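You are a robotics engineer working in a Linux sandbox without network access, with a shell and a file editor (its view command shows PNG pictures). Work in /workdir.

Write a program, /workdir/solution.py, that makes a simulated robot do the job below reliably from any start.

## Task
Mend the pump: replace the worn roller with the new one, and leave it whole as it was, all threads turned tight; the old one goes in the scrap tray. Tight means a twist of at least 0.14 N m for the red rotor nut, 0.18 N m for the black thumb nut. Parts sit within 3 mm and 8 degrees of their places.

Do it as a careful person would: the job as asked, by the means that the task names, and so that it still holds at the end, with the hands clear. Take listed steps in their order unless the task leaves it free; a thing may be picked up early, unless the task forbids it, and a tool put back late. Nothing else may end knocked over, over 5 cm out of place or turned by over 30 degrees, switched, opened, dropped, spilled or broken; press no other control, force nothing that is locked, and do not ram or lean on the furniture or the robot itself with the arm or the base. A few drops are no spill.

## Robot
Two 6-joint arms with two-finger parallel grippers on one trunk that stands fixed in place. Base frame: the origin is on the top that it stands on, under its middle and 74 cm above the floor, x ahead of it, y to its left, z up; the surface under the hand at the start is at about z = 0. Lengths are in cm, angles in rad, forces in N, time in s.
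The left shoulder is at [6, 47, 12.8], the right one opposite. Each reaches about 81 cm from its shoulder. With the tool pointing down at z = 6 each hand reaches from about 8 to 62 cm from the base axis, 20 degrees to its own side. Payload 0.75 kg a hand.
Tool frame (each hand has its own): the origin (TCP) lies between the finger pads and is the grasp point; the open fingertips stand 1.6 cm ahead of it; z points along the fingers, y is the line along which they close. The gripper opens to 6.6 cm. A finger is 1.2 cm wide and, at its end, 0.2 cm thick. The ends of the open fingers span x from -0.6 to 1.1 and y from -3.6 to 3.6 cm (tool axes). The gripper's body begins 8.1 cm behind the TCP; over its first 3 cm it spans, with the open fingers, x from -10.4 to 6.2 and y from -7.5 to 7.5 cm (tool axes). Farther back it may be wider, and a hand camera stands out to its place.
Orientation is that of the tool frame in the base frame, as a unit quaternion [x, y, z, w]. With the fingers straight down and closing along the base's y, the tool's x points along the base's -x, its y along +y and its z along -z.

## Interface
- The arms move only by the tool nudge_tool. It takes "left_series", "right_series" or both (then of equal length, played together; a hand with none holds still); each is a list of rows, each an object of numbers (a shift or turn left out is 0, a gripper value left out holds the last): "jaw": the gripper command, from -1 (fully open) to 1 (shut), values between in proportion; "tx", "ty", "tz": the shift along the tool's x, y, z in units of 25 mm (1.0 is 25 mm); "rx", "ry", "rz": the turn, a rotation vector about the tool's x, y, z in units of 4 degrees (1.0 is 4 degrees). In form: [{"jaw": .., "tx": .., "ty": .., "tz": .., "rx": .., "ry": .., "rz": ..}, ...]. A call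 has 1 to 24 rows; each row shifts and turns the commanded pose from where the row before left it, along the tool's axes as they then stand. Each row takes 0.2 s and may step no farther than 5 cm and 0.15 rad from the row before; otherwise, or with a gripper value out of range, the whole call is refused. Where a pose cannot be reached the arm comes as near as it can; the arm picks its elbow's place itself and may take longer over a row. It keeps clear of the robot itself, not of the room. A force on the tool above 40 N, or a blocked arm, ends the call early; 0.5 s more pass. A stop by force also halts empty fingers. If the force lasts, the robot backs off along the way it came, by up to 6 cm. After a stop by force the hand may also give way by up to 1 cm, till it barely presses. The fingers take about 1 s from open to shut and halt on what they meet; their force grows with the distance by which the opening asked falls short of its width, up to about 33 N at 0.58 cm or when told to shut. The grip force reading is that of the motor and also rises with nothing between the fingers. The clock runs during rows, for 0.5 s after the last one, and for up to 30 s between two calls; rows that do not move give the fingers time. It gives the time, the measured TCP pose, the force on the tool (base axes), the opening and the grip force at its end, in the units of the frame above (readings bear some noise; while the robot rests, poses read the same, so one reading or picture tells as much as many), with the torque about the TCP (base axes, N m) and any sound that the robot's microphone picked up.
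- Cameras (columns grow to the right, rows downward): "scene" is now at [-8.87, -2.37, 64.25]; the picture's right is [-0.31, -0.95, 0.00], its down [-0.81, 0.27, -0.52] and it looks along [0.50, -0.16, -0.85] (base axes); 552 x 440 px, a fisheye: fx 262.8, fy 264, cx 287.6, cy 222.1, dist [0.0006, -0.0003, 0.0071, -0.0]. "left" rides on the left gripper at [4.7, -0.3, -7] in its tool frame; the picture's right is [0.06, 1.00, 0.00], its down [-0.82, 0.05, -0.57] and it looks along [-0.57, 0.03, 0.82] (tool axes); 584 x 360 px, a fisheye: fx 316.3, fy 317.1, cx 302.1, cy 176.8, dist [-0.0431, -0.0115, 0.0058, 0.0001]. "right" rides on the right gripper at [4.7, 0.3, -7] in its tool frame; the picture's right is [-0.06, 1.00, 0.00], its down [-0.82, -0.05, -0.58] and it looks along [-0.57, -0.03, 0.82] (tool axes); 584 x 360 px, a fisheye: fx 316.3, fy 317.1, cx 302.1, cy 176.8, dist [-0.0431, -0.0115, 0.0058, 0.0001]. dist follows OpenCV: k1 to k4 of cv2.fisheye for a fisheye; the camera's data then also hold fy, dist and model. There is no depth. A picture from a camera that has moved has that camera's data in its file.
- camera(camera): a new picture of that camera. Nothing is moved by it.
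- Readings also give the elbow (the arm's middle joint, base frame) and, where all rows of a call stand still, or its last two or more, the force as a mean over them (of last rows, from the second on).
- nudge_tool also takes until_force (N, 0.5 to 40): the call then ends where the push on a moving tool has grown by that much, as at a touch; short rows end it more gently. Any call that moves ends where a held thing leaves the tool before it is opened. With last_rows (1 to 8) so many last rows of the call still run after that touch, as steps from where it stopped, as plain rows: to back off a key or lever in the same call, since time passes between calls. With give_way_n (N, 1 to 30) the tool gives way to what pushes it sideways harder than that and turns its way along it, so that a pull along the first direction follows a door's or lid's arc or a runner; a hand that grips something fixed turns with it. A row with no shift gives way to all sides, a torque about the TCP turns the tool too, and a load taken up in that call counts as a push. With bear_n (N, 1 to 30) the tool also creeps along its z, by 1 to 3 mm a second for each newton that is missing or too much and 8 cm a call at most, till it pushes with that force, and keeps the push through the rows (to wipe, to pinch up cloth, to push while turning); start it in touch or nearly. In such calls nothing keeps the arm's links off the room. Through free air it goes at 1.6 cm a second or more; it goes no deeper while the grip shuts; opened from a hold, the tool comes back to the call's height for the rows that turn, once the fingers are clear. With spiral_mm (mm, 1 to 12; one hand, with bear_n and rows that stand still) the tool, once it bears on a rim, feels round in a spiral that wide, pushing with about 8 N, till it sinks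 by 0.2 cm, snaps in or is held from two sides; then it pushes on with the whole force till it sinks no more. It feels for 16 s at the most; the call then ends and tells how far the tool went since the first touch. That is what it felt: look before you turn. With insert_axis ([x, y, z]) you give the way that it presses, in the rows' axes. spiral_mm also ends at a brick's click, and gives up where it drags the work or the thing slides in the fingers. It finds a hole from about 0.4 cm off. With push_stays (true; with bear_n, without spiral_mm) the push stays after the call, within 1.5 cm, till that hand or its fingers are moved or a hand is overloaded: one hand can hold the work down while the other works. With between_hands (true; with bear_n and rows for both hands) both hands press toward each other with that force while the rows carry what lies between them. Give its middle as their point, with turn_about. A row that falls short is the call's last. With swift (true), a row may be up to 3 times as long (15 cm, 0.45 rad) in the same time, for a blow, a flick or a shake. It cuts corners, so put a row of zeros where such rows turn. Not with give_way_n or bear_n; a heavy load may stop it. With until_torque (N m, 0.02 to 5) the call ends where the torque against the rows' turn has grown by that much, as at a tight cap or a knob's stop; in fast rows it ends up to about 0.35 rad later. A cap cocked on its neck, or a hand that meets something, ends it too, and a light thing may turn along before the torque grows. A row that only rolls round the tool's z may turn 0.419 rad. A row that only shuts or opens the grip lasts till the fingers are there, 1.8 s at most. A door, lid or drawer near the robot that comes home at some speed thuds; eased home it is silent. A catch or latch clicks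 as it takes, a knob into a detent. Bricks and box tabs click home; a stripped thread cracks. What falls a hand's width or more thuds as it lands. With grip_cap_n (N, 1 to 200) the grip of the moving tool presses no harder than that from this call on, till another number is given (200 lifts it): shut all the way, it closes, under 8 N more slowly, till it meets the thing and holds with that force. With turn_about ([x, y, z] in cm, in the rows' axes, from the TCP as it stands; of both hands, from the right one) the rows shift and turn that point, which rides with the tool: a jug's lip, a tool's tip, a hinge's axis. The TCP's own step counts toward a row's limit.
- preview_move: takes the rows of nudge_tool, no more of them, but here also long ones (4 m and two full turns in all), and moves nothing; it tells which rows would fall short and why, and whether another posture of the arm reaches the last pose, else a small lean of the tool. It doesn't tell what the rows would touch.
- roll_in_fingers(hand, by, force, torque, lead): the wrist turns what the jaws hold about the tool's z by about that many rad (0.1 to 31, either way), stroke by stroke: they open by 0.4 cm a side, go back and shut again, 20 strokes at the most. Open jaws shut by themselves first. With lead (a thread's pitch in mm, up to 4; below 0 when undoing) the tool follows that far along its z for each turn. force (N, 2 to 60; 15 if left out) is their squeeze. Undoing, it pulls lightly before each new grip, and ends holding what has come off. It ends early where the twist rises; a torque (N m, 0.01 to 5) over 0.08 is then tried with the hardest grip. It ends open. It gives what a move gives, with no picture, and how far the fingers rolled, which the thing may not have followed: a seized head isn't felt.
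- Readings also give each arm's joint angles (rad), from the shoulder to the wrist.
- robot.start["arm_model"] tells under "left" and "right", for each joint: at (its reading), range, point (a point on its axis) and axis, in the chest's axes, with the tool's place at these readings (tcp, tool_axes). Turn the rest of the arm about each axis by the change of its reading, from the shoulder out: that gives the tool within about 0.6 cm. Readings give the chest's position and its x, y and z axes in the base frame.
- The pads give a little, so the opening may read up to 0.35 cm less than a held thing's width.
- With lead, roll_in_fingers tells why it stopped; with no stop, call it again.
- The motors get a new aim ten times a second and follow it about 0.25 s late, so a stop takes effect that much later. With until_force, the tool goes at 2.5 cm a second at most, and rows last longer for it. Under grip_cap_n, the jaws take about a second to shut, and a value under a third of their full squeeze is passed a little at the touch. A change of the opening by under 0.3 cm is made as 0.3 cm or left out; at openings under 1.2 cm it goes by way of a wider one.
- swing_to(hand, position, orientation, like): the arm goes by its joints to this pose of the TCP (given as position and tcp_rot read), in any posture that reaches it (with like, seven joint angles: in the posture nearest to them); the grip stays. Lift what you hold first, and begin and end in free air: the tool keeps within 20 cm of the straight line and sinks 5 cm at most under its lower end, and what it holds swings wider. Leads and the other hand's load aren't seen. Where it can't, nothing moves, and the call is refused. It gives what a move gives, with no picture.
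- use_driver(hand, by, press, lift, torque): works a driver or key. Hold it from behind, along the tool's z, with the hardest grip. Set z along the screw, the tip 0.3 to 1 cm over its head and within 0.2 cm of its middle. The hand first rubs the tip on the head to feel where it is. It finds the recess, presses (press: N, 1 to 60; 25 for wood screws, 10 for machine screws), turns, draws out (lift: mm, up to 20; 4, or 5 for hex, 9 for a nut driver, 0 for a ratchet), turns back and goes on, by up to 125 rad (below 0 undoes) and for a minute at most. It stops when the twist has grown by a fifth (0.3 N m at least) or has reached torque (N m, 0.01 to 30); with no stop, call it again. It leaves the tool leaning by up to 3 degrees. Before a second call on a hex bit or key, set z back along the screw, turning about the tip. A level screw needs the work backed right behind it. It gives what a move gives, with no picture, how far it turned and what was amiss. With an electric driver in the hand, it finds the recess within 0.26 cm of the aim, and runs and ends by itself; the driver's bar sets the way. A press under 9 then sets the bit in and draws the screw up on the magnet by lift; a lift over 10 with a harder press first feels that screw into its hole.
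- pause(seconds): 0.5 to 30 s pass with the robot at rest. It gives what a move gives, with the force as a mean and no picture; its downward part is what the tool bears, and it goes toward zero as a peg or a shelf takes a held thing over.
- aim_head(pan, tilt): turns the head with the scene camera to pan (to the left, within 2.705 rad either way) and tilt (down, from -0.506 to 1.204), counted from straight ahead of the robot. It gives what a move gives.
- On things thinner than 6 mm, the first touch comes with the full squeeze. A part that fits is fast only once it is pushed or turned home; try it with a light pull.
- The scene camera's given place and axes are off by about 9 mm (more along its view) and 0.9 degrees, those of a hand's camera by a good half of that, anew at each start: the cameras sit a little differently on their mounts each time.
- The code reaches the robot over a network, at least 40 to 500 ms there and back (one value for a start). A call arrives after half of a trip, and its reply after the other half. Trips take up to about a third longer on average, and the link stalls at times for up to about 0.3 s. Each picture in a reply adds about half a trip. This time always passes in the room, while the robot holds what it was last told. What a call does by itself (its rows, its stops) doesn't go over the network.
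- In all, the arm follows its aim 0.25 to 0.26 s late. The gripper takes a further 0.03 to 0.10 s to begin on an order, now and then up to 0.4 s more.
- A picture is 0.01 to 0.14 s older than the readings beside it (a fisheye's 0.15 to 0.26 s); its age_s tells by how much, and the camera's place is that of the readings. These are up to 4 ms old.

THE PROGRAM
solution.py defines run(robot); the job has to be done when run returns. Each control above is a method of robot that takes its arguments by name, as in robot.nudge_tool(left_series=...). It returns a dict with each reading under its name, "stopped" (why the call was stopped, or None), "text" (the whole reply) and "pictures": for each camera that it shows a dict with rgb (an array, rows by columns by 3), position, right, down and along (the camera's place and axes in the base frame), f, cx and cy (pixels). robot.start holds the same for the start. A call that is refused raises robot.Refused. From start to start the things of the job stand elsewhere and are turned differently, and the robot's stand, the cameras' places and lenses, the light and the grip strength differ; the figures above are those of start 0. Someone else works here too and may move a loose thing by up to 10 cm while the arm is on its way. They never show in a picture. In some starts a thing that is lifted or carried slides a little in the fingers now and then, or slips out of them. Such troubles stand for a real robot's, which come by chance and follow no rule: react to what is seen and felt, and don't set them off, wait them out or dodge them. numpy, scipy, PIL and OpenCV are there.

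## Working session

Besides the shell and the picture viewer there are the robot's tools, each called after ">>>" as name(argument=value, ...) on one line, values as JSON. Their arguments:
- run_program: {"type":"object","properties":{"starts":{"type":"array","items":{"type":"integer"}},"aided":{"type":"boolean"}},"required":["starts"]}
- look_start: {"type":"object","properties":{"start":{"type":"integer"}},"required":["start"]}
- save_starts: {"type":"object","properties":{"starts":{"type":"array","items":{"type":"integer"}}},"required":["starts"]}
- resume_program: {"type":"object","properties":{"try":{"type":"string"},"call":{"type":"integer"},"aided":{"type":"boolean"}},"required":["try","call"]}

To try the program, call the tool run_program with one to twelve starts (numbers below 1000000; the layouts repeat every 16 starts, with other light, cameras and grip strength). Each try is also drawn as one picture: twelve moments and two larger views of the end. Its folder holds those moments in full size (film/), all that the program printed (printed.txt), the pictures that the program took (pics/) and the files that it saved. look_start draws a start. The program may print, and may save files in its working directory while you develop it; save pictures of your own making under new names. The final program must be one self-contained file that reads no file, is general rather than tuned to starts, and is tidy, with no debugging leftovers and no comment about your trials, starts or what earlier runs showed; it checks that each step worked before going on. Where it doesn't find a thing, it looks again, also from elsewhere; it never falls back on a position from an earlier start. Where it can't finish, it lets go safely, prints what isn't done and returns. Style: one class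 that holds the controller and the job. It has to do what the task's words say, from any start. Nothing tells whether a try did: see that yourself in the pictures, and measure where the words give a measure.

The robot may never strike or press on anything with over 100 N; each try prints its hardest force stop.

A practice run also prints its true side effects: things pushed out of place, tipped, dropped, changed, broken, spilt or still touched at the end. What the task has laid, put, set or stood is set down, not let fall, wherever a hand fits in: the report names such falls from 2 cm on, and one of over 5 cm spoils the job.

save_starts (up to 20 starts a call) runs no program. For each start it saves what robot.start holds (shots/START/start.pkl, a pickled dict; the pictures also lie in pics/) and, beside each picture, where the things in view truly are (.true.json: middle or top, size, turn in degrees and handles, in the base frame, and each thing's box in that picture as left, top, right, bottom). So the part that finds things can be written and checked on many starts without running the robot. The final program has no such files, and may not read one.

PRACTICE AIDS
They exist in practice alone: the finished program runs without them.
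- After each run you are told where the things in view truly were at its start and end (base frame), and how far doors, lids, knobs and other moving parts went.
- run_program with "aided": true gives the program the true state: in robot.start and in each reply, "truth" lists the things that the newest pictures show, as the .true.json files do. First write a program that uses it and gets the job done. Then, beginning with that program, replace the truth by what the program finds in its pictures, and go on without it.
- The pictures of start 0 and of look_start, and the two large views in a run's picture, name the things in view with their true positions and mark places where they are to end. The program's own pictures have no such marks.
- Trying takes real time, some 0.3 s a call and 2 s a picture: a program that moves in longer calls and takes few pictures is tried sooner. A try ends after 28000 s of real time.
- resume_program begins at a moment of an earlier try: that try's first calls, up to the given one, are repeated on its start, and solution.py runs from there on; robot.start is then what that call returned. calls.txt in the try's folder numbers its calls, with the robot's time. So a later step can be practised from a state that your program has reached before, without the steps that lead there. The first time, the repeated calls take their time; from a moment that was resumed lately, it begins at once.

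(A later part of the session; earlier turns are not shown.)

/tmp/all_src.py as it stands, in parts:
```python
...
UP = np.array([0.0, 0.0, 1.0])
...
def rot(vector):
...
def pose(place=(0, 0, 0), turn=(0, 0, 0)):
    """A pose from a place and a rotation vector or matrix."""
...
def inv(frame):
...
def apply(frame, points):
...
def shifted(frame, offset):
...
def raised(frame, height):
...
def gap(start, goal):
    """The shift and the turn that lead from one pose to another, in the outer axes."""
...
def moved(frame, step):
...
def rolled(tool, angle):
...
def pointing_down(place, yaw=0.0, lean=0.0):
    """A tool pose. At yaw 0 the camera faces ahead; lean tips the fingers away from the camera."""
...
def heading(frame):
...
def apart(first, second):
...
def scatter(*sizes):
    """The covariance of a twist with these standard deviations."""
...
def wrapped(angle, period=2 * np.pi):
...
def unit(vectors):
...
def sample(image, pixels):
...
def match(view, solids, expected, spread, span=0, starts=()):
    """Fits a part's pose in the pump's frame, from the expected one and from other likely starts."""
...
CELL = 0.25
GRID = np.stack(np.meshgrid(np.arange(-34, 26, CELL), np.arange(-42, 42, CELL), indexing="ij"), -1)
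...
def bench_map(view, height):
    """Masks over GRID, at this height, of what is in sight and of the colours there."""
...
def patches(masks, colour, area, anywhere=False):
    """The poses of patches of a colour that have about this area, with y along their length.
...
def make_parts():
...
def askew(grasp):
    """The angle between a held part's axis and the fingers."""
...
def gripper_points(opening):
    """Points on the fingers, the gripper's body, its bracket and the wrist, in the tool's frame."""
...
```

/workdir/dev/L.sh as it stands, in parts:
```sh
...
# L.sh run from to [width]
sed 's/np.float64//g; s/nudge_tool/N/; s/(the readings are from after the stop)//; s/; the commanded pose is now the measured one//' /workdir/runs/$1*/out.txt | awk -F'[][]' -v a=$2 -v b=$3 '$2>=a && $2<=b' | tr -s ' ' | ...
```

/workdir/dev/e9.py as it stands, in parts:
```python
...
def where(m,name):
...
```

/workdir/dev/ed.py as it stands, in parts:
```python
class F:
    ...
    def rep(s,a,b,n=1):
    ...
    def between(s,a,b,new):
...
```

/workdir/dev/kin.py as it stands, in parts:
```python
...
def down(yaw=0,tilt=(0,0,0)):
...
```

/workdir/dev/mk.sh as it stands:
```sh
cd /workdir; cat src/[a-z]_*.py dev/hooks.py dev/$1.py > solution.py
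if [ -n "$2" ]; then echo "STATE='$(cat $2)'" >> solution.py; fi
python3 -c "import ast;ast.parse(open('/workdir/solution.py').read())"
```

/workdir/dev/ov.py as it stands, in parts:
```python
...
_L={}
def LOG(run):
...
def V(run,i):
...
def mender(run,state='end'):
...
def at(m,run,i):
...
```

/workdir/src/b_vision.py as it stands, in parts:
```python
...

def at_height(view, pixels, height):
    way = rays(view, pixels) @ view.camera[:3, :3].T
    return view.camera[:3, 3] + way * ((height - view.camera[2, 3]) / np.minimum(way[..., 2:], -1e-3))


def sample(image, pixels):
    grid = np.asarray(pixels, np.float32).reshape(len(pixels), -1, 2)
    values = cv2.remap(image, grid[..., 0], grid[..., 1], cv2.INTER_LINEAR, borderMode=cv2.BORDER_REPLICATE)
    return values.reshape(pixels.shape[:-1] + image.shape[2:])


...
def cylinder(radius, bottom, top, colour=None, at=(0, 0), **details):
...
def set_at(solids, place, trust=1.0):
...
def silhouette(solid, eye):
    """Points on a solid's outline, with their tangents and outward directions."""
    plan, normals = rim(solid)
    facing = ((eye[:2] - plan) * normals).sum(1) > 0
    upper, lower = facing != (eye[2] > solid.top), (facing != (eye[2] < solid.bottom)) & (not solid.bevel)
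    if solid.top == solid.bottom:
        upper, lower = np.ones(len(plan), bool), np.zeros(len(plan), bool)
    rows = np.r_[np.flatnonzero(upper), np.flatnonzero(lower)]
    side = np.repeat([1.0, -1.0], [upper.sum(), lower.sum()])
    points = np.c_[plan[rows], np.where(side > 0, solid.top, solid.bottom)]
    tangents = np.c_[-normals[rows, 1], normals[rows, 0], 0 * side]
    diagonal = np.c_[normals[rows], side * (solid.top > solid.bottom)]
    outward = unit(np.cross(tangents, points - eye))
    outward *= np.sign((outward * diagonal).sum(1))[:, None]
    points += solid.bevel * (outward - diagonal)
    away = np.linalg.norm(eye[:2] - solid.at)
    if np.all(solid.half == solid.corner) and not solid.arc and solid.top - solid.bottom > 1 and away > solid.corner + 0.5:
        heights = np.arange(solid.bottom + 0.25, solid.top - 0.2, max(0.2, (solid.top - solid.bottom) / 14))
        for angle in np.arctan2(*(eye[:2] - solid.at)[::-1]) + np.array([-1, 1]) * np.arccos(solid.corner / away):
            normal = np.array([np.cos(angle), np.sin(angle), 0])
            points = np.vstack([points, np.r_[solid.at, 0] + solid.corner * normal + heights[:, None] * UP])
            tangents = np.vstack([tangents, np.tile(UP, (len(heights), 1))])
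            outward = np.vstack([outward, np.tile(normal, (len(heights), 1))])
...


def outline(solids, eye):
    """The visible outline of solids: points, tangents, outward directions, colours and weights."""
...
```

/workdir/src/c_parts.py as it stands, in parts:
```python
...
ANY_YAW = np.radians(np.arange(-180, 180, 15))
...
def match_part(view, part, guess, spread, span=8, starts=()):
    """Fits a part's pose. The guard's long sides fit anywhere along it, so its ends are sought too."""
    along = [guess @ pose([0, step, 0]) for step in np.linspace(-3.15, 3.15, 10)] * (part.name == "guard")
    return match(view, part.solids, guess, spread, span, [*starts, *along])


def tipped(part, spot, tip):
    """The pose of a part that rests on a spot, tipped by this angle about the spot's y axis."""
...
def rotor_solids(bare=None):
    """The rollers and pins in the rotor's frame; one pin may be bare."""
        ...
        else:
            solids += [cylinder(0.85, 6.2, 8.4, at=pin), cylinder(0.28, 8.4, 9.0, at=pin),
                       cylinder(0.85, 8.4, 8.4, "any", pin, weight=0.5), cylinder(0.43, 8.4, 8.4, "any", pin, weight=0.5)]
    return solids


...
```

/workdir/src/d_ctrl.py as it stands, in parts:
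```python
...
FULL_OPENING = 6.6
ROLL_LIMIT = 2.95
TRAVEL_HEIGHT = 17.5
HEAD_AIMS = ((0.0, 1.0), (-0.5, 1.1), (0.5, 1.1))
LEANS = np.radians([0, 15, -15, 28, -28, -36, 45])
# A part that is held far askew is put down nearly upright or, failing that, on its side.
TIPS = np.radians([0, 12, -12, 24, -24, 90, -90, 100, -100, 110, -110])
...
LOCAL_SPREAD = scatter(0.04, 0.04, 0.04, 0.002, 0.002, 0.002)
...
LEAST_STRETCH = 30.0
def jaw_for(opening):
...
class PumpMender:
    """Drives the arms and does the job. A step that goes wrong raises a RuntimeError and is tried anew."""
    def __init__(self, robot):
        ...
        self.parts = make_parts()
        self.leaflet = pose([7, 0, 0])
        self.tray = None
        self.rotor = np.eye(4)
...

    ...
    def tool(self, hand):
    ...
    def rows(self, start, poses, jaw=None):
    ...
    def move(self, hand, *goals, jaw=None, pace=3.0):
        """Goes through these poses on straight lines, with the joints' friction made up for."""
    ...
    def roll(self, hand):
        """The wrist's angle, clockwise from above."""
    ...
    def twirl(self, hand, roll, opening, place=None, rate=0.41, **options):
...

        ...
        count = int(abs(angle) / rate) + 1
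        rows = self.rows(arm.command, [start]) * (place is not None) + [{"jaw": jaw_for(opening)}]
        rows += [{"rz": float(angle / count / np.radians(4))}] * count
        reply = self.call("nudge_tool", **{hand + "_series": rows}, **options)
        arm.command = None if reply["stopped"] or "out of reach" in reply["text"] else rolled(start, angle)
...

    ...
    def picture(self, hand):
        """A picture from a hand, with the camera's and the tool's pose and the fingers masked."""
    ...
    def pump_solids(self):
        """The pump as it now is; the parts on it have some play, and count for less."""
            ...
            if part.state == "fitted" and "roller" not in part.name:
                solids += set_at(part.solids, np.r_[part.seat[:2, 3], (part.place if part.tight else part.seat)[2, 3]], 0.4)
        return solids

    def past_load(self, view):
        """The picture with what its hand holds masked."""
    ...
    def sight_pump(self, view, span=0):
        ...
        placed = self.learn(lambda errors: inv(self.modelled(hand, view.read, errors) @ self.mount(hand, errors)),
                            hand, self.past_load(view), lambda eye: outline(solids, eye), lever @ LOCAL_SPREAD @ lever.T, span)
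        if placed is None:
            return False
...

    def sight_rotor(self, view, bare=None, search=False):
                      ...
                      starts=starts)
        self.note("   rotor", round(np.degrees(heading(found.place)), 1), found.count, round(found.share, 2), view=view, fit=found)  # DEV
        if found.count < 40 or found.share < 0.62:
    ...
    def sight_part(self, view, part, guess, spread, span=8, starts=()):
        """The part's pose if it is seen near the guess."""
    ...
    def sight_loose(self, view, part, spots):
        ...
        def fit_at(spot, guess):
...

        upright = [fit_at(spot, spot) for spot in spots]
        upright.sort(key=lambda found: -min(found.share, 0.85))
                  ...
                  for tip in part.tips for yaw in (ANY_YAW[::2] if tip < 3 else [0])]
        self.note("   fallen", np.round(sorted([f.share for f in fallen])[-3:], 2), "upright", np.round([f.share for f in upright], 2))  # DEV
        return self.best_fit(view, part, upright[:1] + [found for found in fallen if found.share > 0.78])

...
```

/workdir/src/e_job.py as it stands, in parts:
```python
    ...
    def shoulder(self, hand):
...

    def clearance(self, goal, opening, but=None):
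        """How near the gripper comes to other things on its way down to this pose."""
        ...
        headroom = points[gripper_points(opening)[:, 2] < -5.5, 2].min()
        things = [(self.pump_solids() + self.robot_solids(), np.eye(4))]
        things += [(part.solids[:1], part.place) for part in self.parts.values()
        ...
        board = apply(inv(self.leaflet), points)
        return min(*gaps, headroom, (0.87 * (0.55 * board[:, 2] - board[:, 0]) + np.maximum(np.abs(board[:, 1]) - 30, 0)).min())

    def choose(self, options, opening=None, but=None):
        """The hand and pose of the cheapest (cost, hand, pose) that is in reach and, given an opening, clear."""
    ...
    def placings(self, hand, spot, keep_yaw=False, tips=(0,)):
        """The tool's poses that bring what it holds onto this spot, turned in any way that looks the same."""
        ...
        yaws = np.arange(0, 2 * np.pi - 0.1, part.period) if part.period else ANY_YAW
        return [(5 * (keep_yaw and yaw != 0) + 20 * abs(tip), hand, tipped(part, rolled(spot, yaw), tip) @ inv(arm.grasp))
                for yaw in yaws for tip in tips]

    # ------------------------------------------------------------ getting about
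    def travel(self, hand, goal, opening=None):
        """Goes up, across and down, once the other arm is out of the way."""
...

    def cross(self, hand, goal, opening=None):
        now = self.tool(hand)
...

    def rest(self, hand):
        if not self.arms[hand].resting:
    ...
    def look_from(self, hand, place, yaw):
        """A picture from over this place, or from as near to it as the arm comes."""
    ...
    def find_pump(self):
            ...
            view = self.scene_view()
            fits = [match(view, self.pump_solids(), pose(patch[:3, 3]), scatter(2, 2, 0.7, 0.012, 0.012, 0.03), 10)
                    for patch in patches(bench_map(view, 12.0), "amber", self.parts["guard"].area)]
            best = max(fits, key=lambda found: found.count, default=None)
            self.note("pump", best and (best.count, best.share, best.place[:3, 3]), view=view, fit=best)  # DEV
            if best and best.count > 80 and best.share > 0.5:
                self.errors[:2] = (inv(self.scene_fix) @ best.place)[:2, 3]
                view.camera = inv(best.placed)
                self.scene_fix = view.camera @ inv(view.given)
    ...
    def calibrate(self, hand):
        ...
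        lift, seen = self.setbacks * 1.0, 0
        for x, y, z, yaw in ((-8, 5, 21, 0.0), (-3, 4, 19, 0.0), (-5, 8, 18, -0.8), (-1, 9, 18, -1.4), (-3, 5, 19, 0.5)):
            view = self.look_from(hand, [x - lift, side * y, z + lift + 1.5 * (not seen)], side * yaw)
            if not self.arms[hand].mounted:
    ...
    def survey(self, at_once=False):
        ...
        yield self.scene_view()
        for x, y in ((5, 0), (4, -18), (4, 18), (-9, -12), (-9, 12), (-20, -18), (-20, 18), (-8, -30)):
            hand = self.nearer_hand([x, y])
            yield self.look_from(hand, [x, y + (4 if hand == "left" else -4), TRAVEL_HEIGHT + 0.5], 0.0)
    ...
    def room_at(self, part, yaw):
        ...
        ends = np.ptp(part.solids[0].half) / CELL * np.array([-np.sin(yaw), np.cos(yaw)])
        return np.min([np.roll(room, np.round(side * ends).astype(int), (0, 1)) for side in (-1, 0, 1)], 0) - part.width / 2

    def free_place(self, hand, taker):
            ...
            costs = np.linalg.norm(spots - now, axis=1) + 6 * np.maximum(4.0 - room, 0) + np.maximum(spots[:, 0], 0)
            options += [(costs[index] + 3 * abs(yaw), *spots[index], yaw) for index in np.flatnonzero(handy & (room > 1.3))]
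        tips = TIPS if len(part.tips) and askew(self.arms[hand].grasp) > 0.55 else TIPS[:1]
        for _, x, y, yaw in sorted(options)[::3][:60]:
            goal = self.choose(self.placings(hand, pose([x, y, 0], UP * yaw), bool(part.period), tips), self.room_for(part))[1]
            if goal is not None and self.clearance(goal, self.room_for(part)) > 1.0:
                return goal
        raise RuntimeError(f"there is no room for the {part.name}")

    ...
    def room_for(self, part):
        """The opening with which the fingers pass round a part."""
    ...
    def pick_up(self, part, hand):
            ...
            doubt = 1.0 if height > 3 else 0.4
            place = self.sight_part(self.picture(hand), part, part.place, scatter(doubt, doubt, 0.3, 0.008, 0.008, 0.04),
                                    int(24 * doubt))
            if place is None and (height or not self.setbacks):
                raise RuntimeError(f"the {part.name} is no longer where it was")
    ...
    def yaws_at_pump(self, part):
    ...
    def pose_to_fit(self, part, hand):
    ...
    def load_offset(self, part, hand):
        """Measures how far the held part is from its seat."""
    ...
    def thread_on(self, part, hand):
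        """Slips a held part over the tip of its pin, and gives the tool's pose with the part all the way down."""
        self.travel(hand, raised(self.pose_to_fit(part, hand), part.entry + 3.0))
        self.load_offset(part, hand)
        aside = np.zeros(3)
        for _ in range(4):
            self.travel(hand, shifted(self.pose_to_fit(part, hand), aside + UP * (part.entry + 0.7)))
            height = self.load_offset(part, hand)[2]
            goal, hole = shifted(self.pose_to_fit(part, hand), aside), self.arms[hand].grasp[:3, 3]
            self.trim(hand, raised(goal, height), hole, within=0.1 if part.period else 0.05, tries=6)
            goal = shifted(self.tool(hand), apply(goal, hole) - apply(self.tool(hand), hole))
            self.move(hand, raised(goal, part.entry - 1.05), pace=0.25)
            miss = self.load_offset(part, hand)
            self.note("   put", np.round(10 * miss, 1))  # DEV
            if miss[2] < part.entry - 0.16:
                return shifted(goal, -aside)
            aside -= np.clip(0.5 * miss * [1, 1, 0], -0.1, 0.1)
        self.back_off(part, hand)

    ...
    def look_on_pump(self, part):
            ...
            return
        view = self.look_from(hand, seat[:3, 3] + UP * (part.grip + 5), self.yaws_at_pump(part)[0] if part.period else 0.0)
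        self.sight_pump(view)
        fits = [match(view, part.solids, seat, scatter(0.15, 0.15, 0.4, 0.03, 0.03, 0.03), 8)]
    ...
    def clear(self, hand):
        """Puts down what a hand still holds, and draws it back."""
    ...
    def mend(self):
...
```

View /workdir/runs/024_start0/film.png

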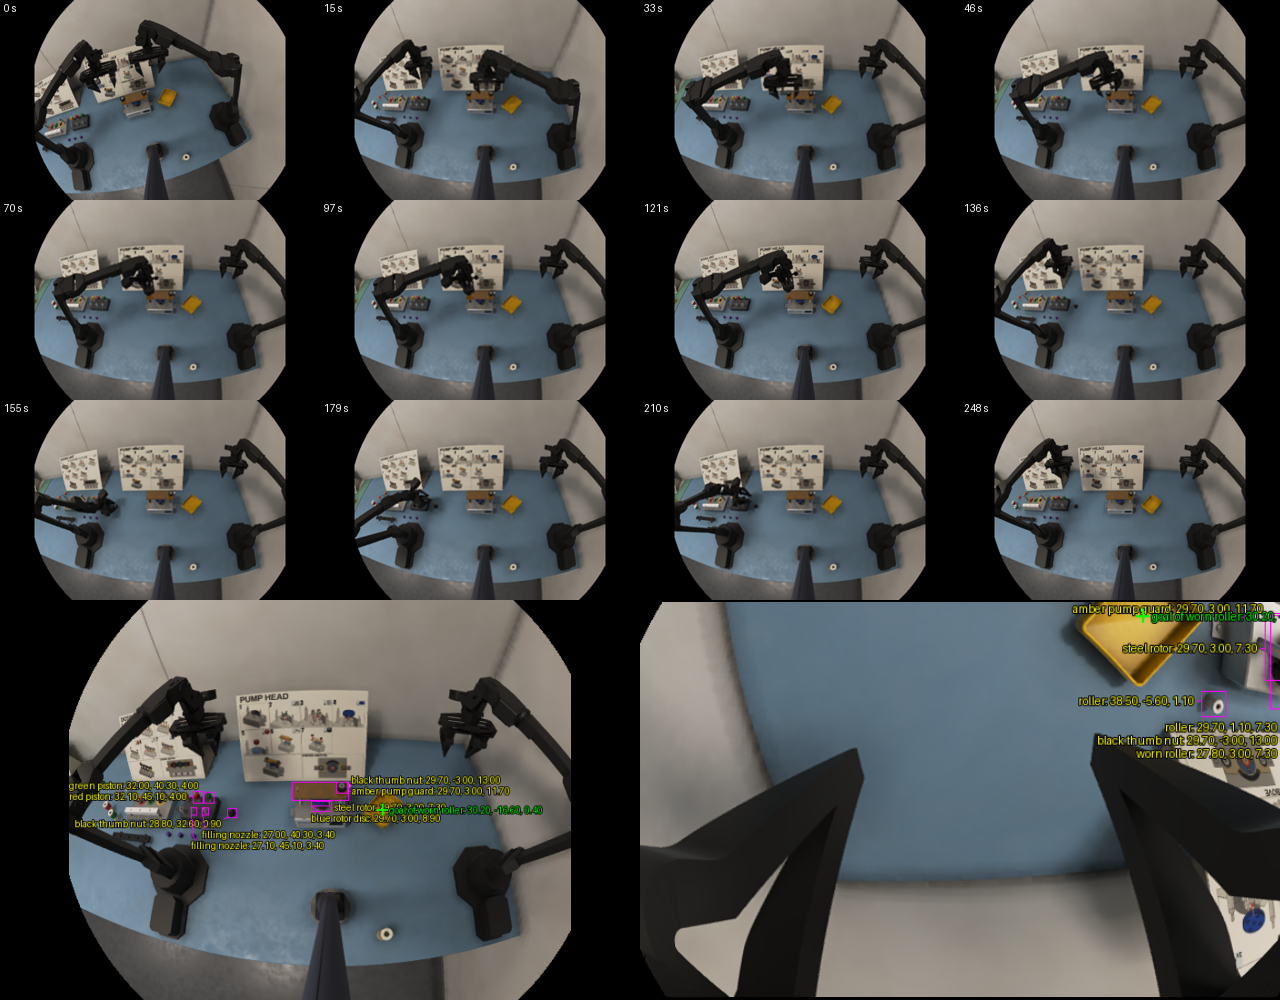

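```bash
cd /workdir && cp -r src src_027 && cat dev/ed.py dev/R && sed -n 1,60p dev/ov.py && cat > dev/p1.py <<'E'
from ed import F
with F('src/e_job.py') as f:
    f.between('''        aside = np.zeros(3)
        for _ in range(4):
''','''            self.travel(hand, shifted(self.pose_to_fit(part, hand), aside + UP''','''        for attempt in range(7):
            aside = rot(UP * (2.4 * attempt + self.setbacks)) @ [min(0.07 * attempt, 0.15), 0, 0]
''')
E
grep -n "def between" -A8 dev/ed.py
```

```text
class F:
    def __init__(s,p): s.p='/workdir/'+p; s.s=open(s.p).read()
    def rep(s,a,b,n=1):
        assert s.s.count(a)==n,(a,s.s.count(a)); s.s=s.s.replace(a,b); return s
    def between(s,a,b,new):
        i=s.s.index(a); j=s.s.index(b,i) if b else len(s.s); s.s=s.s[:i]+new+s.s[j:]; return s
    def __enter__(s): return s
    def __exit__(s,t,*a):
        if t is None: open(s.p,'w').write(s.s)
#!/bin/sh
cd /workdir/dev; PYTHONPATH=$PYTHONPATH:/workdir/dev exec python3 "$@"
import pickle,sys,glob,os,numpy as np,cv2
_src=''.join(open(f).read() for f in sorted(glob.glob('/workdir/src/[a-z]_*.py'))); open('/tmp/all_src.py','w').write(_src); exec(compile(_src,'/tmp/all_src.py','exec'),globals())
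sys.path.insert(0,'/workdir/dev'); from m import mont
np.set_printoptions(precision=2,suppress=True,linewidth=200)
_L={}
def LOG(run):
    if run not in _L: _L[run]=pickle.load(open(sorted(glob.glob(f'/workdir/runs/{run}*'))[0]+'/log.pkl','rb'))
    return _L[run]
def V(run,i):
    e=LOG(run)[i]; v=make_view(e['pic']); v.camera=e['camera']; v.tool=e['tool']; v.hand=e['hand']; v.e=e; v.raw=e['rgb']
    v.hidden=np.unpackbits(e['hidden'])[:v.hidden.size].reshape(v.hidden.shape)*255
    if v.hand!='scene': v.opening=e['reading'][v.hand+'_gripper_width']
    return v
def circ(c,r,n=40,a0=0,a1=2*np.pi):
    a=np.linspace(a0,a1,n); return np.c_[c[0]+r*np.cos(a),c[1]+r*np.sin(a),c[2]+0*a]
def crop(v,centre,half,sc,curves=(),pts=(),gain=1):
    c=np.round(pixels_of(v,np.array([centre],float))[0]).astype(int) if len(centre)==3 else np.array(centre,int)
    M=np.array([[sc,0,-(c[0]-half)*sc],[0,sc,-(c[1]-half)*sc]],float)
    im=cv2.warpAffine(np.clip(v.raw*float(gain),0,255).astype(np.uint8),M,(2*half*sc,2*half*sc),flags=cv2.INTER_CUBIC)
    for cu in curves:
        for p in pixels_of(v,cu)*sc+M[:,2]: cv2.circle(im,tuple(np.round(p).astype(int).tolist()),1,(0,255,0),-1)
    for P,col in pts:
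        for p in P*sc+M[:,2]: cv2.circle(im,tuple(np.round(p).astype(int).tolist()),1,col,-1)
    return im
import json
def S(i,cam='scene'):
    s=pickle.load(open(f'/workdir/shots/{i}/start.pkl','rb')); v=make_view(s['pictures'][cam]); v.camera=v.given; v.raw=s['pictures'][cam]['rgb']; v.start=s; v.hand=cam; v.T={}
    for f in glob.glob(f'/workdir/shots/{i}/pics/*.true.json'):
        d=json.load(open(f)); d=d['things'] if isinstance(d,dict) and 'things' in d else d
        for t in d:
            if 'centre' in t and not (t['name']=='roller' and t['centre'][2]>3): v.T[t['name']]=t
    return v
def mender(run,state='end'):
    import base64,zlib
    m=PumpMender.__new__(PumpMender); vars(m).update(pickle.loads(zlib.decompress(base64.b64decode(open(sorted(glob.glob(f'/workdir/runs/{run}*'))[0]+f'/state_{state}.txt').read()))))
    for n,p in make_parts().items():
        o=m.parts[n]; p.state,p.place,p.seat=o.state,o.place,o.seat; m.parts[n]=p
    PumpMender.note=lambda s,*a,view=None,fit=None: print(*a); PumpMender.keep=lambda s,v:None
    return m
def at(m,run,i):
    e=LOG(run)[i]; m.reading=e['reading']; m.errors=e['errors']
    for n,(s,p) in e['states'].items(): m.parts[n].state,m.parts[n].place=s,p
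    for h,(a,g) in e['holds'].items(): m.arms[h].holds,m.arms[h].grasp=a,g
    return V(run,i)
def maskim(M):
    k=np.zeros(GRID.shape[:2]+(3,),np.uint8); k[M['seen']]=(90,90,90)
    for n,c in (('bench',(60,80,120)),('amber',(255,150,0)),('yellow',(255,255,0)),('white',(255,255,255)),('red',(255,0,0)),('blue',(0,0,255)),('black',(0,60,0)),('brown',(120,60,0))): k[M[n]]=c
    return k[::-1,::-1]
def save(ims,cols,sc=1):
    H=max(i.shape[0] for i in ims); W=max(i.shape[1] for i in ims); ims=[np.pad(i,((0,H-i.shape[0]),(0,W-i.shape[1]),(0,0))) for i in ims]; ims+=[0*ims[0]]*(-len(ims)%cols)
    im=np.vstack([np.hstack(ims[i:i+cols]) for i in range(0,len(ims),cols)]); cv2.imwrite('/workdir/view/a.png',cv2.resize(im,None,fx=sc,fy=sc,interpolation=cv2.INTER_AREA)[...,::-1])
def dots(v):
    im=v.raw.copy()
    for a,b in v.e.get('fits',[]):
        for P,col in ((a,(255,0,0)),(b,(0,255,0))):
            for p in P: cv2.circle(im,tuple(np.round(p).astype(int).tolist()),1,col,-1)
    return im
5:    def between(s,a,b,new):
6-        i=s.s.index(a); j=s.s.index(b,i) if b else len(s.s); s.s=s.s[:i]+new+s.s[j:]; return s
7-    def __enter__(s): return s
8-    def __exit__(s,t,*a):
9-        if t is None: open(s.p,'w').write(s.s)
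```

```bash
cd /workdir && cat > dev/p1.py <<'E'
from ed import F
with F('src/e_job.py') as f:
    f.between('''        """Slips a held part over the tip of its pin''','''            self.travel(hand, shifted(self.pose_to_fit(part, hand), aside + UP''','''        """Slips a held part over the tip of its pin, and gives the tool's pose with the part all the way down.

        The pictures may be off by more than the part's play, so after a miss it is tried on a ring round the pin.
        """
        self.travel(hand, raised(self.pose_to_fit(part, hand), part.entry + 3.0))
        self.load_offset(part, hand)
        for attempt in range(7):
            aside = rot(UP * (2.4 * attempt + self.setbacks)) @ [min(0.07 * attempt, 0.15), 0, 0]
''')
    f.rep('''                return shifted(goal, -aside)
            aside -= np.clip(0.5 * miss * [1, 1, 0], -0.1, 0.1)
''','''                return goal
''')
    f.rep('''            miss = self.load_offset(part, hand)
            self.note("   put", np.round(10 * miss, 1))  # DEV''','''            miss = self.load_offset(part, hand)
            self.note("   put", np.round(10 * miss, 1), np.round(10 * aside, 1))  # DEV''')
    f.between('''    def clearance(self''','''        things = [(self.pump_solids()''','''    def headroom(self, goal):
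        """How high the gripper's body stays over the bench; where that isn't bare, something may stand."""
        points = gripper_points(FULL_OPENING)
        body = apply(goal, points[points[:, 2] < -5.5])
        bare = sample(self.free.astype(np.uint8), ((body[:, :2] - GRID[0, 0]) / CELL)[:, ::-1])
        return np.minimum(body[:, 2], np.where(bare, np.inf, np.maximum(body[:, 2] - CLUTTER_HEIGHT, 0))).min()

    def clearance(self, goal, opening, but=None):
        """How near the gripper comes to other things on its way down to this pose."""
        points = apply(goal, gripper_points(opening))
''')
    f.between('''        return min(*gaps, headroom,''','''    def choose(''','''        before = 0.87 * (0.55 * board[:, 2] - board[:, 0]) + np.maximum(np.abs(board[:, 1]) - 30, 0)
        return min(*gaps, before.min(), self.headroom(goal))

''')
    f.rep('''        tips = TIPS if len(part.tips) and askew(self.arms[hand].grasp) > 0.55 else TIPS[:1]
''','''        angle = askew(self.arms[hand].grasp)
        tips = [*(TIPS if len(part.tips) and angle > 0.55 else [0]), *([angle, -angle] if self.setbacks > 2 else [])]
''')
    f.between('''            fits = [match(view, self.pump_solids(), pose(patch[:3, 3])''','''            best = max(fits''','''            fits = [match(view, self.pump_solids(), pose(patch[:3, 3], UP * yaw), scatter(2, 2, 0.7, 0.012, 0.012, 0.05), 10)
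                    for patch in patches(bench_map(view, 12.0), "amber", self.parts["guard"].area)
                    for yaw in wrapped(heading(patch), np.pi) + np.array([-0.1, 0, 0.1])]
''')
    f.rep('''                self.errors[:2] = (inv(self.scene_fix) @ best.place)[:2, 3]
''','''                place = inv(self.scene_fix) @ best.place
                self.errors[:3] = *place[:2, 3], heading(place)
''')
with F('src/d_ctrl.py') as f:
    f.rep('''TRAVEL_HEIGHT = 17.5
''','''TRAVEL_HEIGHT = 17.5
CLUTTER_HEIGHT = 6.0
''')
E
dev/R p1.py && cat > dev/t30.py <<'E'
from ov import *
for run in sorted(glob.glob('/workdir/runs/02[13]_*')):
    r=os.path.basename(run); m=mender(r); v=V(r,0)
    for p,q in zip(m.parts.values(),make_parts().values()): p.state,p.place,p.seat=q.state,q.place,q.seat
    fix=inv(pose([30,0,0])); v.camera=fix@v.given
    out=[]
    P=patches(bench_map(v,12.0),'amber',m.parts['guard'].area)
    old=max([match(v,m.pump_solids(),pose(p[:3,3]),scatter(2,2,0.7,0.012,0.012,0.03),10) for p in P],key=lambda f:f.count)
    new=max([match(v,m.pump_solids(),pose(p[:3,3],UP*y),scatter(2,2,0.7,0.012,0.012,0.05),10) for p in P for y in wrapped(heading(p),np.pi)+np.array([-.1,0,.1])],key=lambda f:f.count)
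    print(r,[round(np.degrees(wrapped(heading(p),np.pi)),1) for p in P],*[(f.count,round(f.share,2),(inv(fix)@f.place)[:2,3],round(np.degrees(heading(f.place)),1)) for f in(old,new)],m.errors[:2],round(np.degrees(m.errors[2]),1))
    _L.clear() if '_L' in globals() else None
E
dev/R t30.py | sed 's/np.float64//g; s/array//g'
```

```text
021_start32 [(49.8), (-0.1)] (275, (0.83), ([29.79,  2.61]), (0.3)) (284, (0.85), ([29.77,  2.58]), (-0.5)) [29.63  3.  ] 0.2
021_start33 [(-14.5), (0.3)] (284, (0.83), ([31.14, -5.87]), (0.0)) (293, (0.86), ([31.23, -5.83]), (0.9)) [30.18 -6.34] 0.4
021_start34 [(61.4), (-1.2)] (268, (0.79), ([30.29,  4.01]), (0.1)) (268, (0.79), ([30.3 ,  4.05]), (0.5)) [29.91  3.1 ] 0.1
021_start36 [(-15.7), (-1.0)] (260, (0.77), ([34.02,  3.77]), (0.2)) (261, (0.77), ([34.02,  3.77]), (0.1)) [34.86  3.09] 0.7
021_start37 [(46.0), (-1.1)] (277, (0.82), ([34.9 ,  3.55]), (0.1)) (278, (0.82), ([34.85,  3.53]), (-0.6)) [34.36  3.13] 0.6
021_start38 [(16.6), (1.4)] (254, (0.79), ([34.17, -8.21]), (-0.7)) (276, (0.81), ([34.  , -8.15]), (-1.2)) [33.84 -7.07] 0.0
021_start39 [(-48.3), (-1.4)] (280, (0.83), ([33.77,  3.78]), (-0.3)) (286, (0.84), ([33.76,  3.76]), (-0.9)) [33.96  3.07] 0.8
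021_start40 [(6.3), (-0.3)] (280, (0.84), ([30.52, -2.31]), (-0.4)) (283, (0.84), ([30.52, -2.28]), (-0.0)) [29.06 -2.03] 0.2
021_start41 [(-44.8), (0.4)] (280, (0.83), ([34.95, -1.71]), (-0.1)) (280, (0.83), ([34.95, -1.74]), (-0.9)) [34.51 -2.  ] -0.2
021_start43 [(34.0), (-1.1)] (266, (0.79), ([34.94,  1.97]), (-0.4)) (269, (0.8), ([34.95,  1.92]), (-1.0)) [35.14  3.26] 0.6
021_start45 [(24.8), (-1.2)] (262, (0.77), ([35.15,  4.75]), (0.2)) (263, (0.77), ([35.16,  4.74]), (0.2)) [35.24  2.4 ] -0.4
021_start47 [(73.1), (-1.9)] (273, (0.8), ([36.33,  4.2 ]), (-0.5)) (271, (0.8), ([36.31,  4.18]), (-0.8)) [34.36  2.83] 0.1
023_start48 [(50.1), (-1.4)] (268, (0.79), ([31.17,  3.34]), (-0.1)) (274, (0.81), ([31.2 ,  3.32]), (-1.1)) [29.79  2.88] 0.2
023_start49 [(-11.1), (1.4)] (267, (0.82), ([29.61, -7.9 ]), (0.4)) (281, (0.82), ([29.66, -7.96]), (0.1)) [30.03 -6.4 ] 0.4
023_start51 [(-35.2), (-0.9)] (267, (0.79), ([29.18,  3.09]), (0.1)) (273, (0.81), ([29.19,  3.06]), (-0.3)) [29.81  2.74] -0.4
023_start52 [(-11.9), (-0.4)] (269, (0.8), ([35.14,  3.42]), (0.2)) (273, (0.81), ([35.13,  3.39]), (-0.4)) [34.86  3.11] 0.6
023_start54 [(16.3), (3.0)] (250, (0.77), ([36.34, -9.19]), (-0.7)) (253, (0.78), ([36.36, -9.13]), (0.3)) [33.6  -7.02] 0.3
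023_start56 [(2.8), (0.6)] (266, (0.79), ([28.93, -2.42]), (0.1)) (264, (0.79), ([28.93, -2.42]), (0.2)) [29.06 -2.08] 0.4
023_start57 [(-45.7), (0.7)] (276, (0.82), ([35.05, -2.77]), (0.3)) (276, (0.82), ([35.05, -2.8 ]), (-0.2)) [34.57 -1.98] -0.2
023_start58 [(79.6), (0.0)] (288, (0.85), ([31.67, -3.24]), (-0.2)) (291, (0.86), ([31.67, -3.21]), (0.5)) [29.49 -1.96] -0.2
```

```bash
cd /workdir && cat > dev/p2.py <<'E'
from ed import F
with F('src/e_job.py') as f:
    f.between('''            fits = [match(view, self.pump_solids(), pose(patch[:3, 3], UP * yaw)''','''            best = max(fits''','''            guesses = [pose(patch[:3, 3], UP * wrapped(heading(patch), np.pi))
                       for patch in patches(bench_map(view, 12.0), "amber", self.parts["guard"].area)]
            spread = scatter(2, 2, 0.7, 0.012, 0.012, 0.05)
            fits = [match(view, self.pump_solids(), guess, spread, 10) for guess in guesses]
''')
E
dev/R p2.py; sed -i 's/np.array(\[-.1,0,.1\])/np.array([0])/' dev/t30.py; dev/R t30.py | sed 's/np.float64//g; s/array//g' | awk '{print}' | cut -c1-150; grep -nv '# DEV' src/*.py | awk -F: '{l=length($0)-length($1)-length($2)-2; if (l>120) print $1":"$2": "l}' | wc -l
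```

```text
021_start32 [(49.8), (-0.1)] (275, (0.83), ([29.79,  2.61]), (0.3)) (277, (0.83), ([29.77,  2.61]), (0.3)) [29.63  3.  ] 0.2
021_start33 [(-14.5), (0.3)] (284, (0.83), ([31.14, -5.87]), (0.0)) (287, (0.84), ([31.14, -5.86]), (0.1)) [30.18 -6.34] 0.4
021_start34 [(61.4), (-1.2)] (268, (0.79), ([30.29,  4.01]), (0.1)) (267, (0.79), ([30.3 ,  4.01]), (0.1)) [29.91  3.1 ] 0.1
021_start36 [(-15.7), (-1.0)] (260, (0.77), ([34.02,  3.77]), (0.2)) (261, (0.77), ([34.02,  3.77]), (0.1)) [34.86  3.09] 0.7
021_start37 [(46.0), (-1.1)] (277, (0.82), ([34.9 ,  3.55]), (0.1)) (277, (0.82), ([34.89,  3.54]), (0.0)) [34.36  3.13] 0.6
021_start38 [(16.6), (1.4)] (254, (0.79), ([34.17, -8.21]), (-0.7)) (253, (0.78), ([34.17, -8.21]), (-0.7)) [33.84 -7.07] 0.0
021_start39 [(-48.3), (-1.4)] (280, (0.83), ([33.77,  3.78]), (-0.3)) (281, (0.83), ([33.74,  3.79]), (-0.5)) [33.96  3.07] 0.8
021_start40 [(6.3), (-0.3)] (280, (0.84), ([30.52, -2.31]), (-0.4)) (280, (0.84), ([30.53, -2.31]), (-0.4)) [29.06 -2.03] 0.2
021_start41 [(-44.8), (0.4)] (280, (0.83), ([34.95, -1.71]), (-0.1)) (280, (0.83), ([34.92, -1.7 ]), (-0.1)) [34.51 -2.  ] -0.2
021_start43 [(34.0), (-1.1)] (266, (0.79), ([34.94,  1.97]), (-0.4)) (266, (0.79), ([34.96,  1.96]), (-0.5)) [35.14  3.26] 0.6
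021_start45 [(24.8), (-1.2)] (262, (0.77), ([35.15,  4.75]), (0.2)) (263, (0.77), ([35.16,  4.74]), (0.2)) [35.24  2.4 ] -0.4
021_start47 [(73.1), (-1.9)] (273, (0.8), ([36.33,  4.2 ]), (-0.5)) (271, (0.8), ([36.31,  4.18]), (-0.8)) [34.36  2.83] 0.1
023_start48 [(50.1), (-1.4)] (268, (0.79), ([31.17,  3.34]), (-0.1)) (267, (0.79), ([31.2 ,  3.34]), (-0.4)) [29.79  2.88] 0.2
023_start49 [(-11.1), (1.4)] (267, (0.82), ([29.61, -7.9 ]), (0.4)) (271, (0.83), ([29.6 , -7.89]), (0.6)) [30.03 -6.4 ] 0.4
023_start51 [(-35.2), (-0.9)] (267, (0.79), ([29.18,  3.09]), (0.1)) (266, (0.79), ([29.18,  3.09]), (0.1)) [29.81  2.74] -0.4
023_start52 [(-11.9), (-0.4)] (269, (0.8), ([35.14,  3.42]), (0.2)) (270, (0.8), ([35.14,  3.42]), (0.2)) [34.86  3.11] 0.6
023_start54 [(16.3), (3.0)] (250, (0.77), ([36.34, -9.19]), (-0.7)) (251, (0.77), ([36.34, -9.17]), (-0.4)) [33.6  -7.02] 0.3
023_start56 [(2.8), (0.6)] (266, (0.79), ([28.93, -2.42]), (0.1)) (264, (0.79), ([28.93, -2.42]), (0.2)) [29.06 -2.08] 0.4
023_start57 [(-45.7), (0.7)] (276, (0.82), ([35.05, -2.77]), (0.3)) (274, (0.82), ([35.06, -2.77]), (0.4)) [34.57 -1.98] -0.2
023_start58 [(79.6), (0.0)] (288, (0.85), ([31.67, -3.24]), (-0.2)) (287, (0.85), ([31.67, -3.24]), (-0.2)) [29.49 -1.96] -0.2
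14
```

```bash
cd /workdir && python3 - <<'E'
import glob
for p in sorted(glob.glob('src/*.py')):
    for i,l in enumerate(open(p).read().split('\n')):
        if len(l)>120 and not l.endswith('# DEV'): print(p[4],i+1,len(l),l.strip()[:90])
E
```

```text
b 164 123 if np.all(solid.half == solid.corner) and not solid.arc and solid.top - solid.bottom > 1 a
c 99 122 cylinder(0.85, 8.4, 8.4, "any", pin, weight=0.5), cylinder(0.43, 8.4, 8.4, "any", pin, wei
d 318 124 solids += set_at(part.solids, np.r_[part.seat[:2, 3], (part.place if part.tight else part.
d 332 127 hand, self.past_load(view), lambda eye: outline(solids, eye), lever @ LOCAL_SPREAD @ lever
d 342 123 starts = [rolled(self.rotor, angle) for angle in np.radians(np.arange(-45, 45, 6) if searc
d 343 121 found = match(self.past_load(view), rotor_solids(bare), self.rotor, scatter(0.03, 0.03, 0.
e 75 122 return [(5 * (keep_yaw and yaw != 0) + 20 * abs(tip), hand, tipped(part, rolled(spot, yaw)
e 94 127 poses = [start] * bool(start[2, 3] > now[2, 3] + 0.3) + [shifted(middle, lacking * unit(aw
e 147 121 for x, y, z, yaw in ((-8, 5, 21, 0.0), (-3, 4, 19, 0.0), (-5, 8, 18, -0.8), (-1, 9, 18, -1
e 230 124 return np.min([np.roll(room, np.round(side * ends).astype(int), (0, 1)) for side in (-1, 0
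e 244 124 options += [(costs[index] + 3 * abs(yaw), *spots[index], yaw) for index in np.flatnonzero(
e 248 127 goal = self.choose(self.placings(hand, pose([x, y, 0], UP * yaw), bool(part.period), tips)
e 298 121 place = self.sight_part(self.picture(hand), part, part.place, scatter(doubt, doubt, 0.3, 0
e 561 123 view = self.look_from(hand, seat[:3, 3] + UP * (part.grip + 5), self.yaws_at_pump(part)[0]
```

```bash
cd /workdir && cat > dev/p3.py <<'E'
from ed import F
with F('src/b_vision.py') as f:
    f.rep('''    if np.all(solid.half == solid.corner) and not solid.arc and solid.top - solid.bottom > 1 and away > solid.corner + 0.5:
''','''    is_round = np.all(solid.half == solid.corner) and not solid.arc
    if is_round and solid.top - solid.bottom > 1 and away > solid.corner + 0.5:
''')
with F('src/c_parts.py') as f:
    f.rep('''            solids += [cylinder(0.85, 6.2, 8.4, at=pin), cylinder(0.28, 8.4, 9.0, at=pin),
                       cylinder(0.85, 8.4, 8.4, "any", pin, weight=0.5), cylinder(0.43, 8.4, 8.4, "any", pin, weight=0.5)]
''','''            solids += [cylinder(0.85, 6.2, 8.4, at=pin), cylinder(0.28, 8.4, 9.0, at=pin)]
            solids += [cylinder(radius, 8.4, 8.4, "any", pin, weight=0.5) for radius in (0.85, 0.43)]
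''')
    f.rep('''    along = [guess @ pose([0, step, 0]) for step in np.linspace(-3.15, 3.15, 10)] * (part.name == "guard")
    return match(view, part.solids, guess, spread, span, [*starts, *along])
''','''    if part.name == "guard":
        starts = [*starts, *(guess @ pose([0, step, 0]) for step in np.linspace(-3.15, 3.15, 10))]
    return match(view, part.solids, guess, spread, span, starts)
''')
with F('src/d_ctrl.py') as f:
    f.rep('''                solids += set_at(part.solids, np.r_[part.seat[:2, 3], (part.place if part.tight else part.seat)[2, 3]], 0.4)
''','''                height = (part.place if part.tight else part.seat)[2, 3]
                solids += set_at(part.solids, np.r_[part.seat[:2, 3], height], 0.4)
''')
    f.rep('''                            hand, self.past_load(view), lambda eye: outline(solids, eye), lever @ LOCAL_SPREAD @ lever.T, span)
''','''                            hand, self.past_load(view), lambda eye: outline(solids, eye),
                            lever @ LOCAL_SPREAD @ lever.T, span)
''')
    f.between('''        starts = [rolled(self.rotor, angle) for angle''','''        self.note("   rotor"''','''        angles = np.radians(np.arange(-45, 45, 6) if search else [-10, -5, 5, 10])
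        starts, spread = [rolled(self.rotor, angle) for angle in angles], scatter(0.03, 0.03, 0.03, 0.001, 0.001, 0.1)
        found = match(self.past_load(view), rotor_solids(bare), self.rotor, spread, starts=starts)
''')
    f.rep('''        self.leaflet = pose([7, 0, 0])
''','''        self.leaflet = pose([7, 0, 0])  # Till the leaflet is seen, all that is behind the pump is kept clear of.
''')
    f.rep('''        rows = self.rows(arm.command, [start]) * (place is not None) + [{"jaw": jaw_for(opening)}]
        rows += [{"rz": float(angle / count / np.radians(4))}] * count
''','''        rows = [] if place is None else self.rows(arm.command, [start])
        rows += [{"jaw": jaw_for(opening)}] + [{"rz": float(angle / count / np.radians(4))}] * count
''')
    f.between('''        upright = [fit_at(spot, spot) for spot in spots]''','''        self.note("   fallen"''','''        upright, fallen = max((fit_at(spot, spot) for spot in spots), key=lambda found: min(found.share, 0.85)), []
        if upright.share < 0.85:
            fallen = [fit_at(spot, tipped(part, rolled(spot, yaw), tip))
                      for spot in spots for tip in part.tips for yaw in (ANY_YAW[::2] if tip < 3 else [0])]
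''')
    f.rep('np.round([f.share for f in upright], 2))  # DEV','round(upright.share, 2))  # DEV')
    f.rep('upright[:1] + [found for found in fallen if found.share > 0.78]','[upright] + [found for found in fallen if found.share > 0.78]')
with F('src/e_job.py') as f:
    f.rep('''        return [(5 * (keep_yaw and yaw != 0) + 20 * abs(tip), hand, tipped(part, rolled(spot, yaw), tip) @ inv(arm.grasp))
                for yaw in yaws for tip in tips]
''','''        return [(5 * (keep_yaw and yaw != 0) + 20 * abs(tip), hand,
                 tipped(part, rolled(spot, yaw), tip) @ inv(arm.grasp)) for yaw in yaws for tip in tips]
''')
    f.between('''    def cross(self''','''    def rest(self''','''    def way_over(self, hand, goal):
        """The poses to pass before a goal: up to the height of travel, and not too near the shoulder."""
        now = self.tool(hand)
        if apart(now, goal) < 1.5 and np.linalg.norm(gap(now, goal)[3:]) < 0.25:
            return [raised(goal, now[2, 3] - goal[2, 3])] if now[2, 3] > goal[2, 3] + 1 else []
        start, end = (raised(frame, max(TRAVEL_HEIGHT - frame[2, 3], 0)) for frame in (now, goal))
        middle = moved(start, gap(start, end) / 2)
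        away = np.r_[middle[:2, 3] - self.shoulder(hand), 0]
        lacking = LEAST_STRETCH - np.linalg.norm(away)
        poses = [start] if start[2, 3] > now[2, 3] + 0.3 else []
        if lacking > 2:
            poses.append(shifted(middle, lacking * unit(away)))
        if end[2, 3] > goal[2, 3] + 0.3:
            poses.append(end)
        return poses

    def cross(self, hand, goal, opening=None):
        poses = self.way_over(hand, goal)
        for _ in range(2):
            if self.move(hand, *poses, goal, jaw=opening, pace=3.5):
                return
            poses = poses[-1:] if apart(self.tool(hand), goal) > 1.5 else []

''')
    f.rep('''        for x, y, z, yaw in ((-8, 5, 21, 0.0), (-3, 4, 19, 0.0), (-5, 8, 18, -0.8), (-1, 9, 18, -1.4), (-3, 5, 19, 0.5)):
''','''        for x, y, z, yaw in PUMP_VIEWS:
''')
    f.rep('''        for x, y in ((5, 0), (4, -18), (4, 18), (-9, -12), (-9, 12), (-20, -18), (-20, 18), (-8, -30)):
''','''        for x, y in BENCH_VIEWS:
''')
    f.rep('''        return np.min([np.roll(room, np.round(side * ends).astype(int), (0, 1)) for side in (-1, 0, 1)], 0) - part.width / 2
''','''        rooms = [np.roll(room, np.round(side * ends).astype(int), (0, 1)) for side in (-1, 0, 1)]
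        return np.min(rooms, 0) - part.width / 2
''')
    f.rep('''            options += [(costs[index] + 3 * abs(yaw), *spots[index], yaw) for index in np.flatnonzero(handy & (room > 1.3))]
''','''            roomy = np.flatnonzero(handy & (room > 1.3))
            options += [(costs[index] + 3 * abs(yaw), *spots[index], yaw) for index in roomy]
''')
    f.rep('''            goal = self.choose(self.placings(hand, pose([x, y, 0], UP * yaw), bool(part.period), tips), self.room_for(part))[1]
''','''            placings = self.placings(hand, pose([x, y, 0], UP * yaw), bool(part.period), tips)
            goal = self.choose(placings, self.room_for(part))[1]
''')
    f.rep('''            place = self.sight_part(self.picture(hand), part, part.place, scatter(doubt, doubt, 0.3, 0.008, 0.008, 0.04),
                                    int(24 * doubt))
''','''            spread = scatter(doubt, doubt, 0.3, 0.008, 0.008, 0.04)
            place = self.sight_part(self.picture(hand), part, part.place, spread, int(24 * doubt))
''')
    f.rep('''        view = self.look_from(hand, seat[:3, 3] + UP * (part.grip + 5), self.yaws_at_pump(part)[0] if part.period else 0.0)
''','''        view = self.look_from(hand, seat[:3, 3] + UP * (part.grip + 5), part.yaws[0] if part.period else 0.0)
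''')
with F('src/d_ctrl.py') as f:
    f.rep('''LEANS = np''','''# Whence a hand looks: at the pump (x, y toward its own side, z, yaw), and for things on the bench (x, y).
PUMP_VIEWS = ((-8, 5, 21, 0.0), (-3, 4, 19, 0.0), (-5, 8, 18, -0.8), (-1, 9, 18, -1.4), (-3, 5, 19, 0.5))
BENCH_VIEWS = ((5, 0), (4, -18), (4, 18), (-9, -12), (-9, 12), (-20, -18), (-20, 18), (-8, -30))
LEANS = np''')
E
dev/R p3.py; cat > dev/final.sh <<'E'
cd /workdir; { cat src/[a-z]_*.py | grep -v '# DEV$'; printf '\n\ndef run(robot):\n    PumpMender(robot).mend()\n'; } > final.py
python3 dev/lint.py final.py
E
cat > dev/lint.py <<'E'
import ast,sys,re,builtins,collections
src=open(sys.argv[1]).read(); t=ast.parse(src)
for i,l in enumerate(src.split('\n')):
    if len(l)>120 or l!=l.rstrip(): print('line',i+1,len(l))
words=collections.Counter([n.id for n in ast.walk(t) if isinstance(n,ast.Name) and isinstance(n.ctx,ast.Load)]+[n.attr for n in ast.walk(t) if isinstance(n,ast.Attribute) and isinstance(n.ctx,ast.Load)])
for n in ast.walk(t):
    if isinstance(n,ast.FunctionDef):
        if not words[n.name] and n.name not in('run','__init__'): print('unused function',n.name)
        loads={x.id for x in ast.walk(n) if isinstance(x,ast.Name) and isinstance(x.ctx,ast.Load)}
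        stores={x.id for x in ast.walk(n) if isinstance(x,ast.Name) and isinstance(x.ctx,ast.Store)}|{a.arg for a in n.args.args}
        u=stores-loads-{'_'}
        if u: print('unused in',n.name,u)
    if isinstance(n,ast.Attribute) and isinstance(n.ctx,ast.Store) and not words[n.attr]: print('attr never read',n.attr)
    if isinstance(n,ast.Call) and getattr(n.func,'id','')=='SimpleNamespace':
        for k in n.keywords:
            if k.arg and not words[k.arg]: print('field never read',k.arg)
top={x.id for n in t.body if isinstance(n,(ast.Assign,ast.For)) for x in ast.walk(n) if isinstance(x,ast.Name) and isinstance(x.ctx,ast.Store)}
print('unused globals',[x for x in top if not words[x]])
known=set(dir(builtins))|{x.id for x in ast.walk(t) if isinstance(x,ast.Name) and isinstance(x.ctx,ast.Store)}|{x.name for x in ast.walk(t) if isinstance(x,(ast.FunctionDef,ast.ClassDef,ast.ExceptHandler))}|{x.arg for x in ast.walk(t) if isinstance(x,ast.arg)}|{(a.asname or a.name) for x in ast.walk(t) if isinstance(x,(ast.Import,ast.ImportFrom)) for a in x.names}
print('undefined',{x.id for x in ast.walk(t) if isinstance(x,ast.Name)}-known)
meth={n.name for n in ast.walk(t) if isinstance(n,ast.FunctionDef)}|{n.attr for n in ast.walk(t) if isinstance(n,ast.Attribute) and isinstance(n.ctx,ast.Store)}
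print('unknown self attrs',{n.attr for n in ast.walk(t) if isinstance(n,ast.Attribute) and getattr(n.value,'id','')=='self'}-meth)
print(len(src.split('\n')),'lines')
E
sh dev/final.sh; sh dev/mk.sh e1; cat > dev/t31.py <<'E'
from ov import *
m=mender('023_start54','02'); v=at(m,'023_start54',len(LOG('023_start54'))-20)
for p,l in (([-15,-10,2.3],0),([-15,-10,2.3],.5),([3,-12,2.3],.5),([3,-12,2.3],-.5),([-40,60,2.3],.3),([0,36,2.3],.78)):
    print(p,l,round(m.headroom(pointing_down(p,0,l)),2),round(m.clearance(pointing_down(p,0,l),4),2))
E
dev/R t31.py
```

```text
unused function at_height
unused in rows {'self'}
unused in best_fit {'self'}
unused in room_for {'self'}
unused in yaws_at_pump {'self'}
unused globals []
undefined set()
unknown self attrs set()
1759 lines
[-15, -10, 2.3] 0 4.4 1.91
[-15, -10, 2.3] 0.5 4.51 4.51
[3, -12, 2.3] 0.5 0.0 -0.33
[3, -12, 2.3] -0.5 0.0 -4.55
[-40, 60, 2.3] 0.3 6.2 -2.67
[0, 36, 2.3] 0.78 2.21 2.21
```

```bash
cd /workdir && cat > dev/p4.py <<'E'
from ed import F
with F('src/b_vision.py') as f:
    i=f.s.index('def at_height'); j=f.s.index('def sample('); open('/workdir/dev/ov.py','a').write(f.s[i:j]); f.s=f.s[:i]+f.s[j:]
E
dev/R p4.py; sh dev/final.sh | head -3; sh dev/mk.sh e1
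```

```text
unused in rows {'self'}
unused in best_fit {'self'}
unused in room_for {'self'}
```

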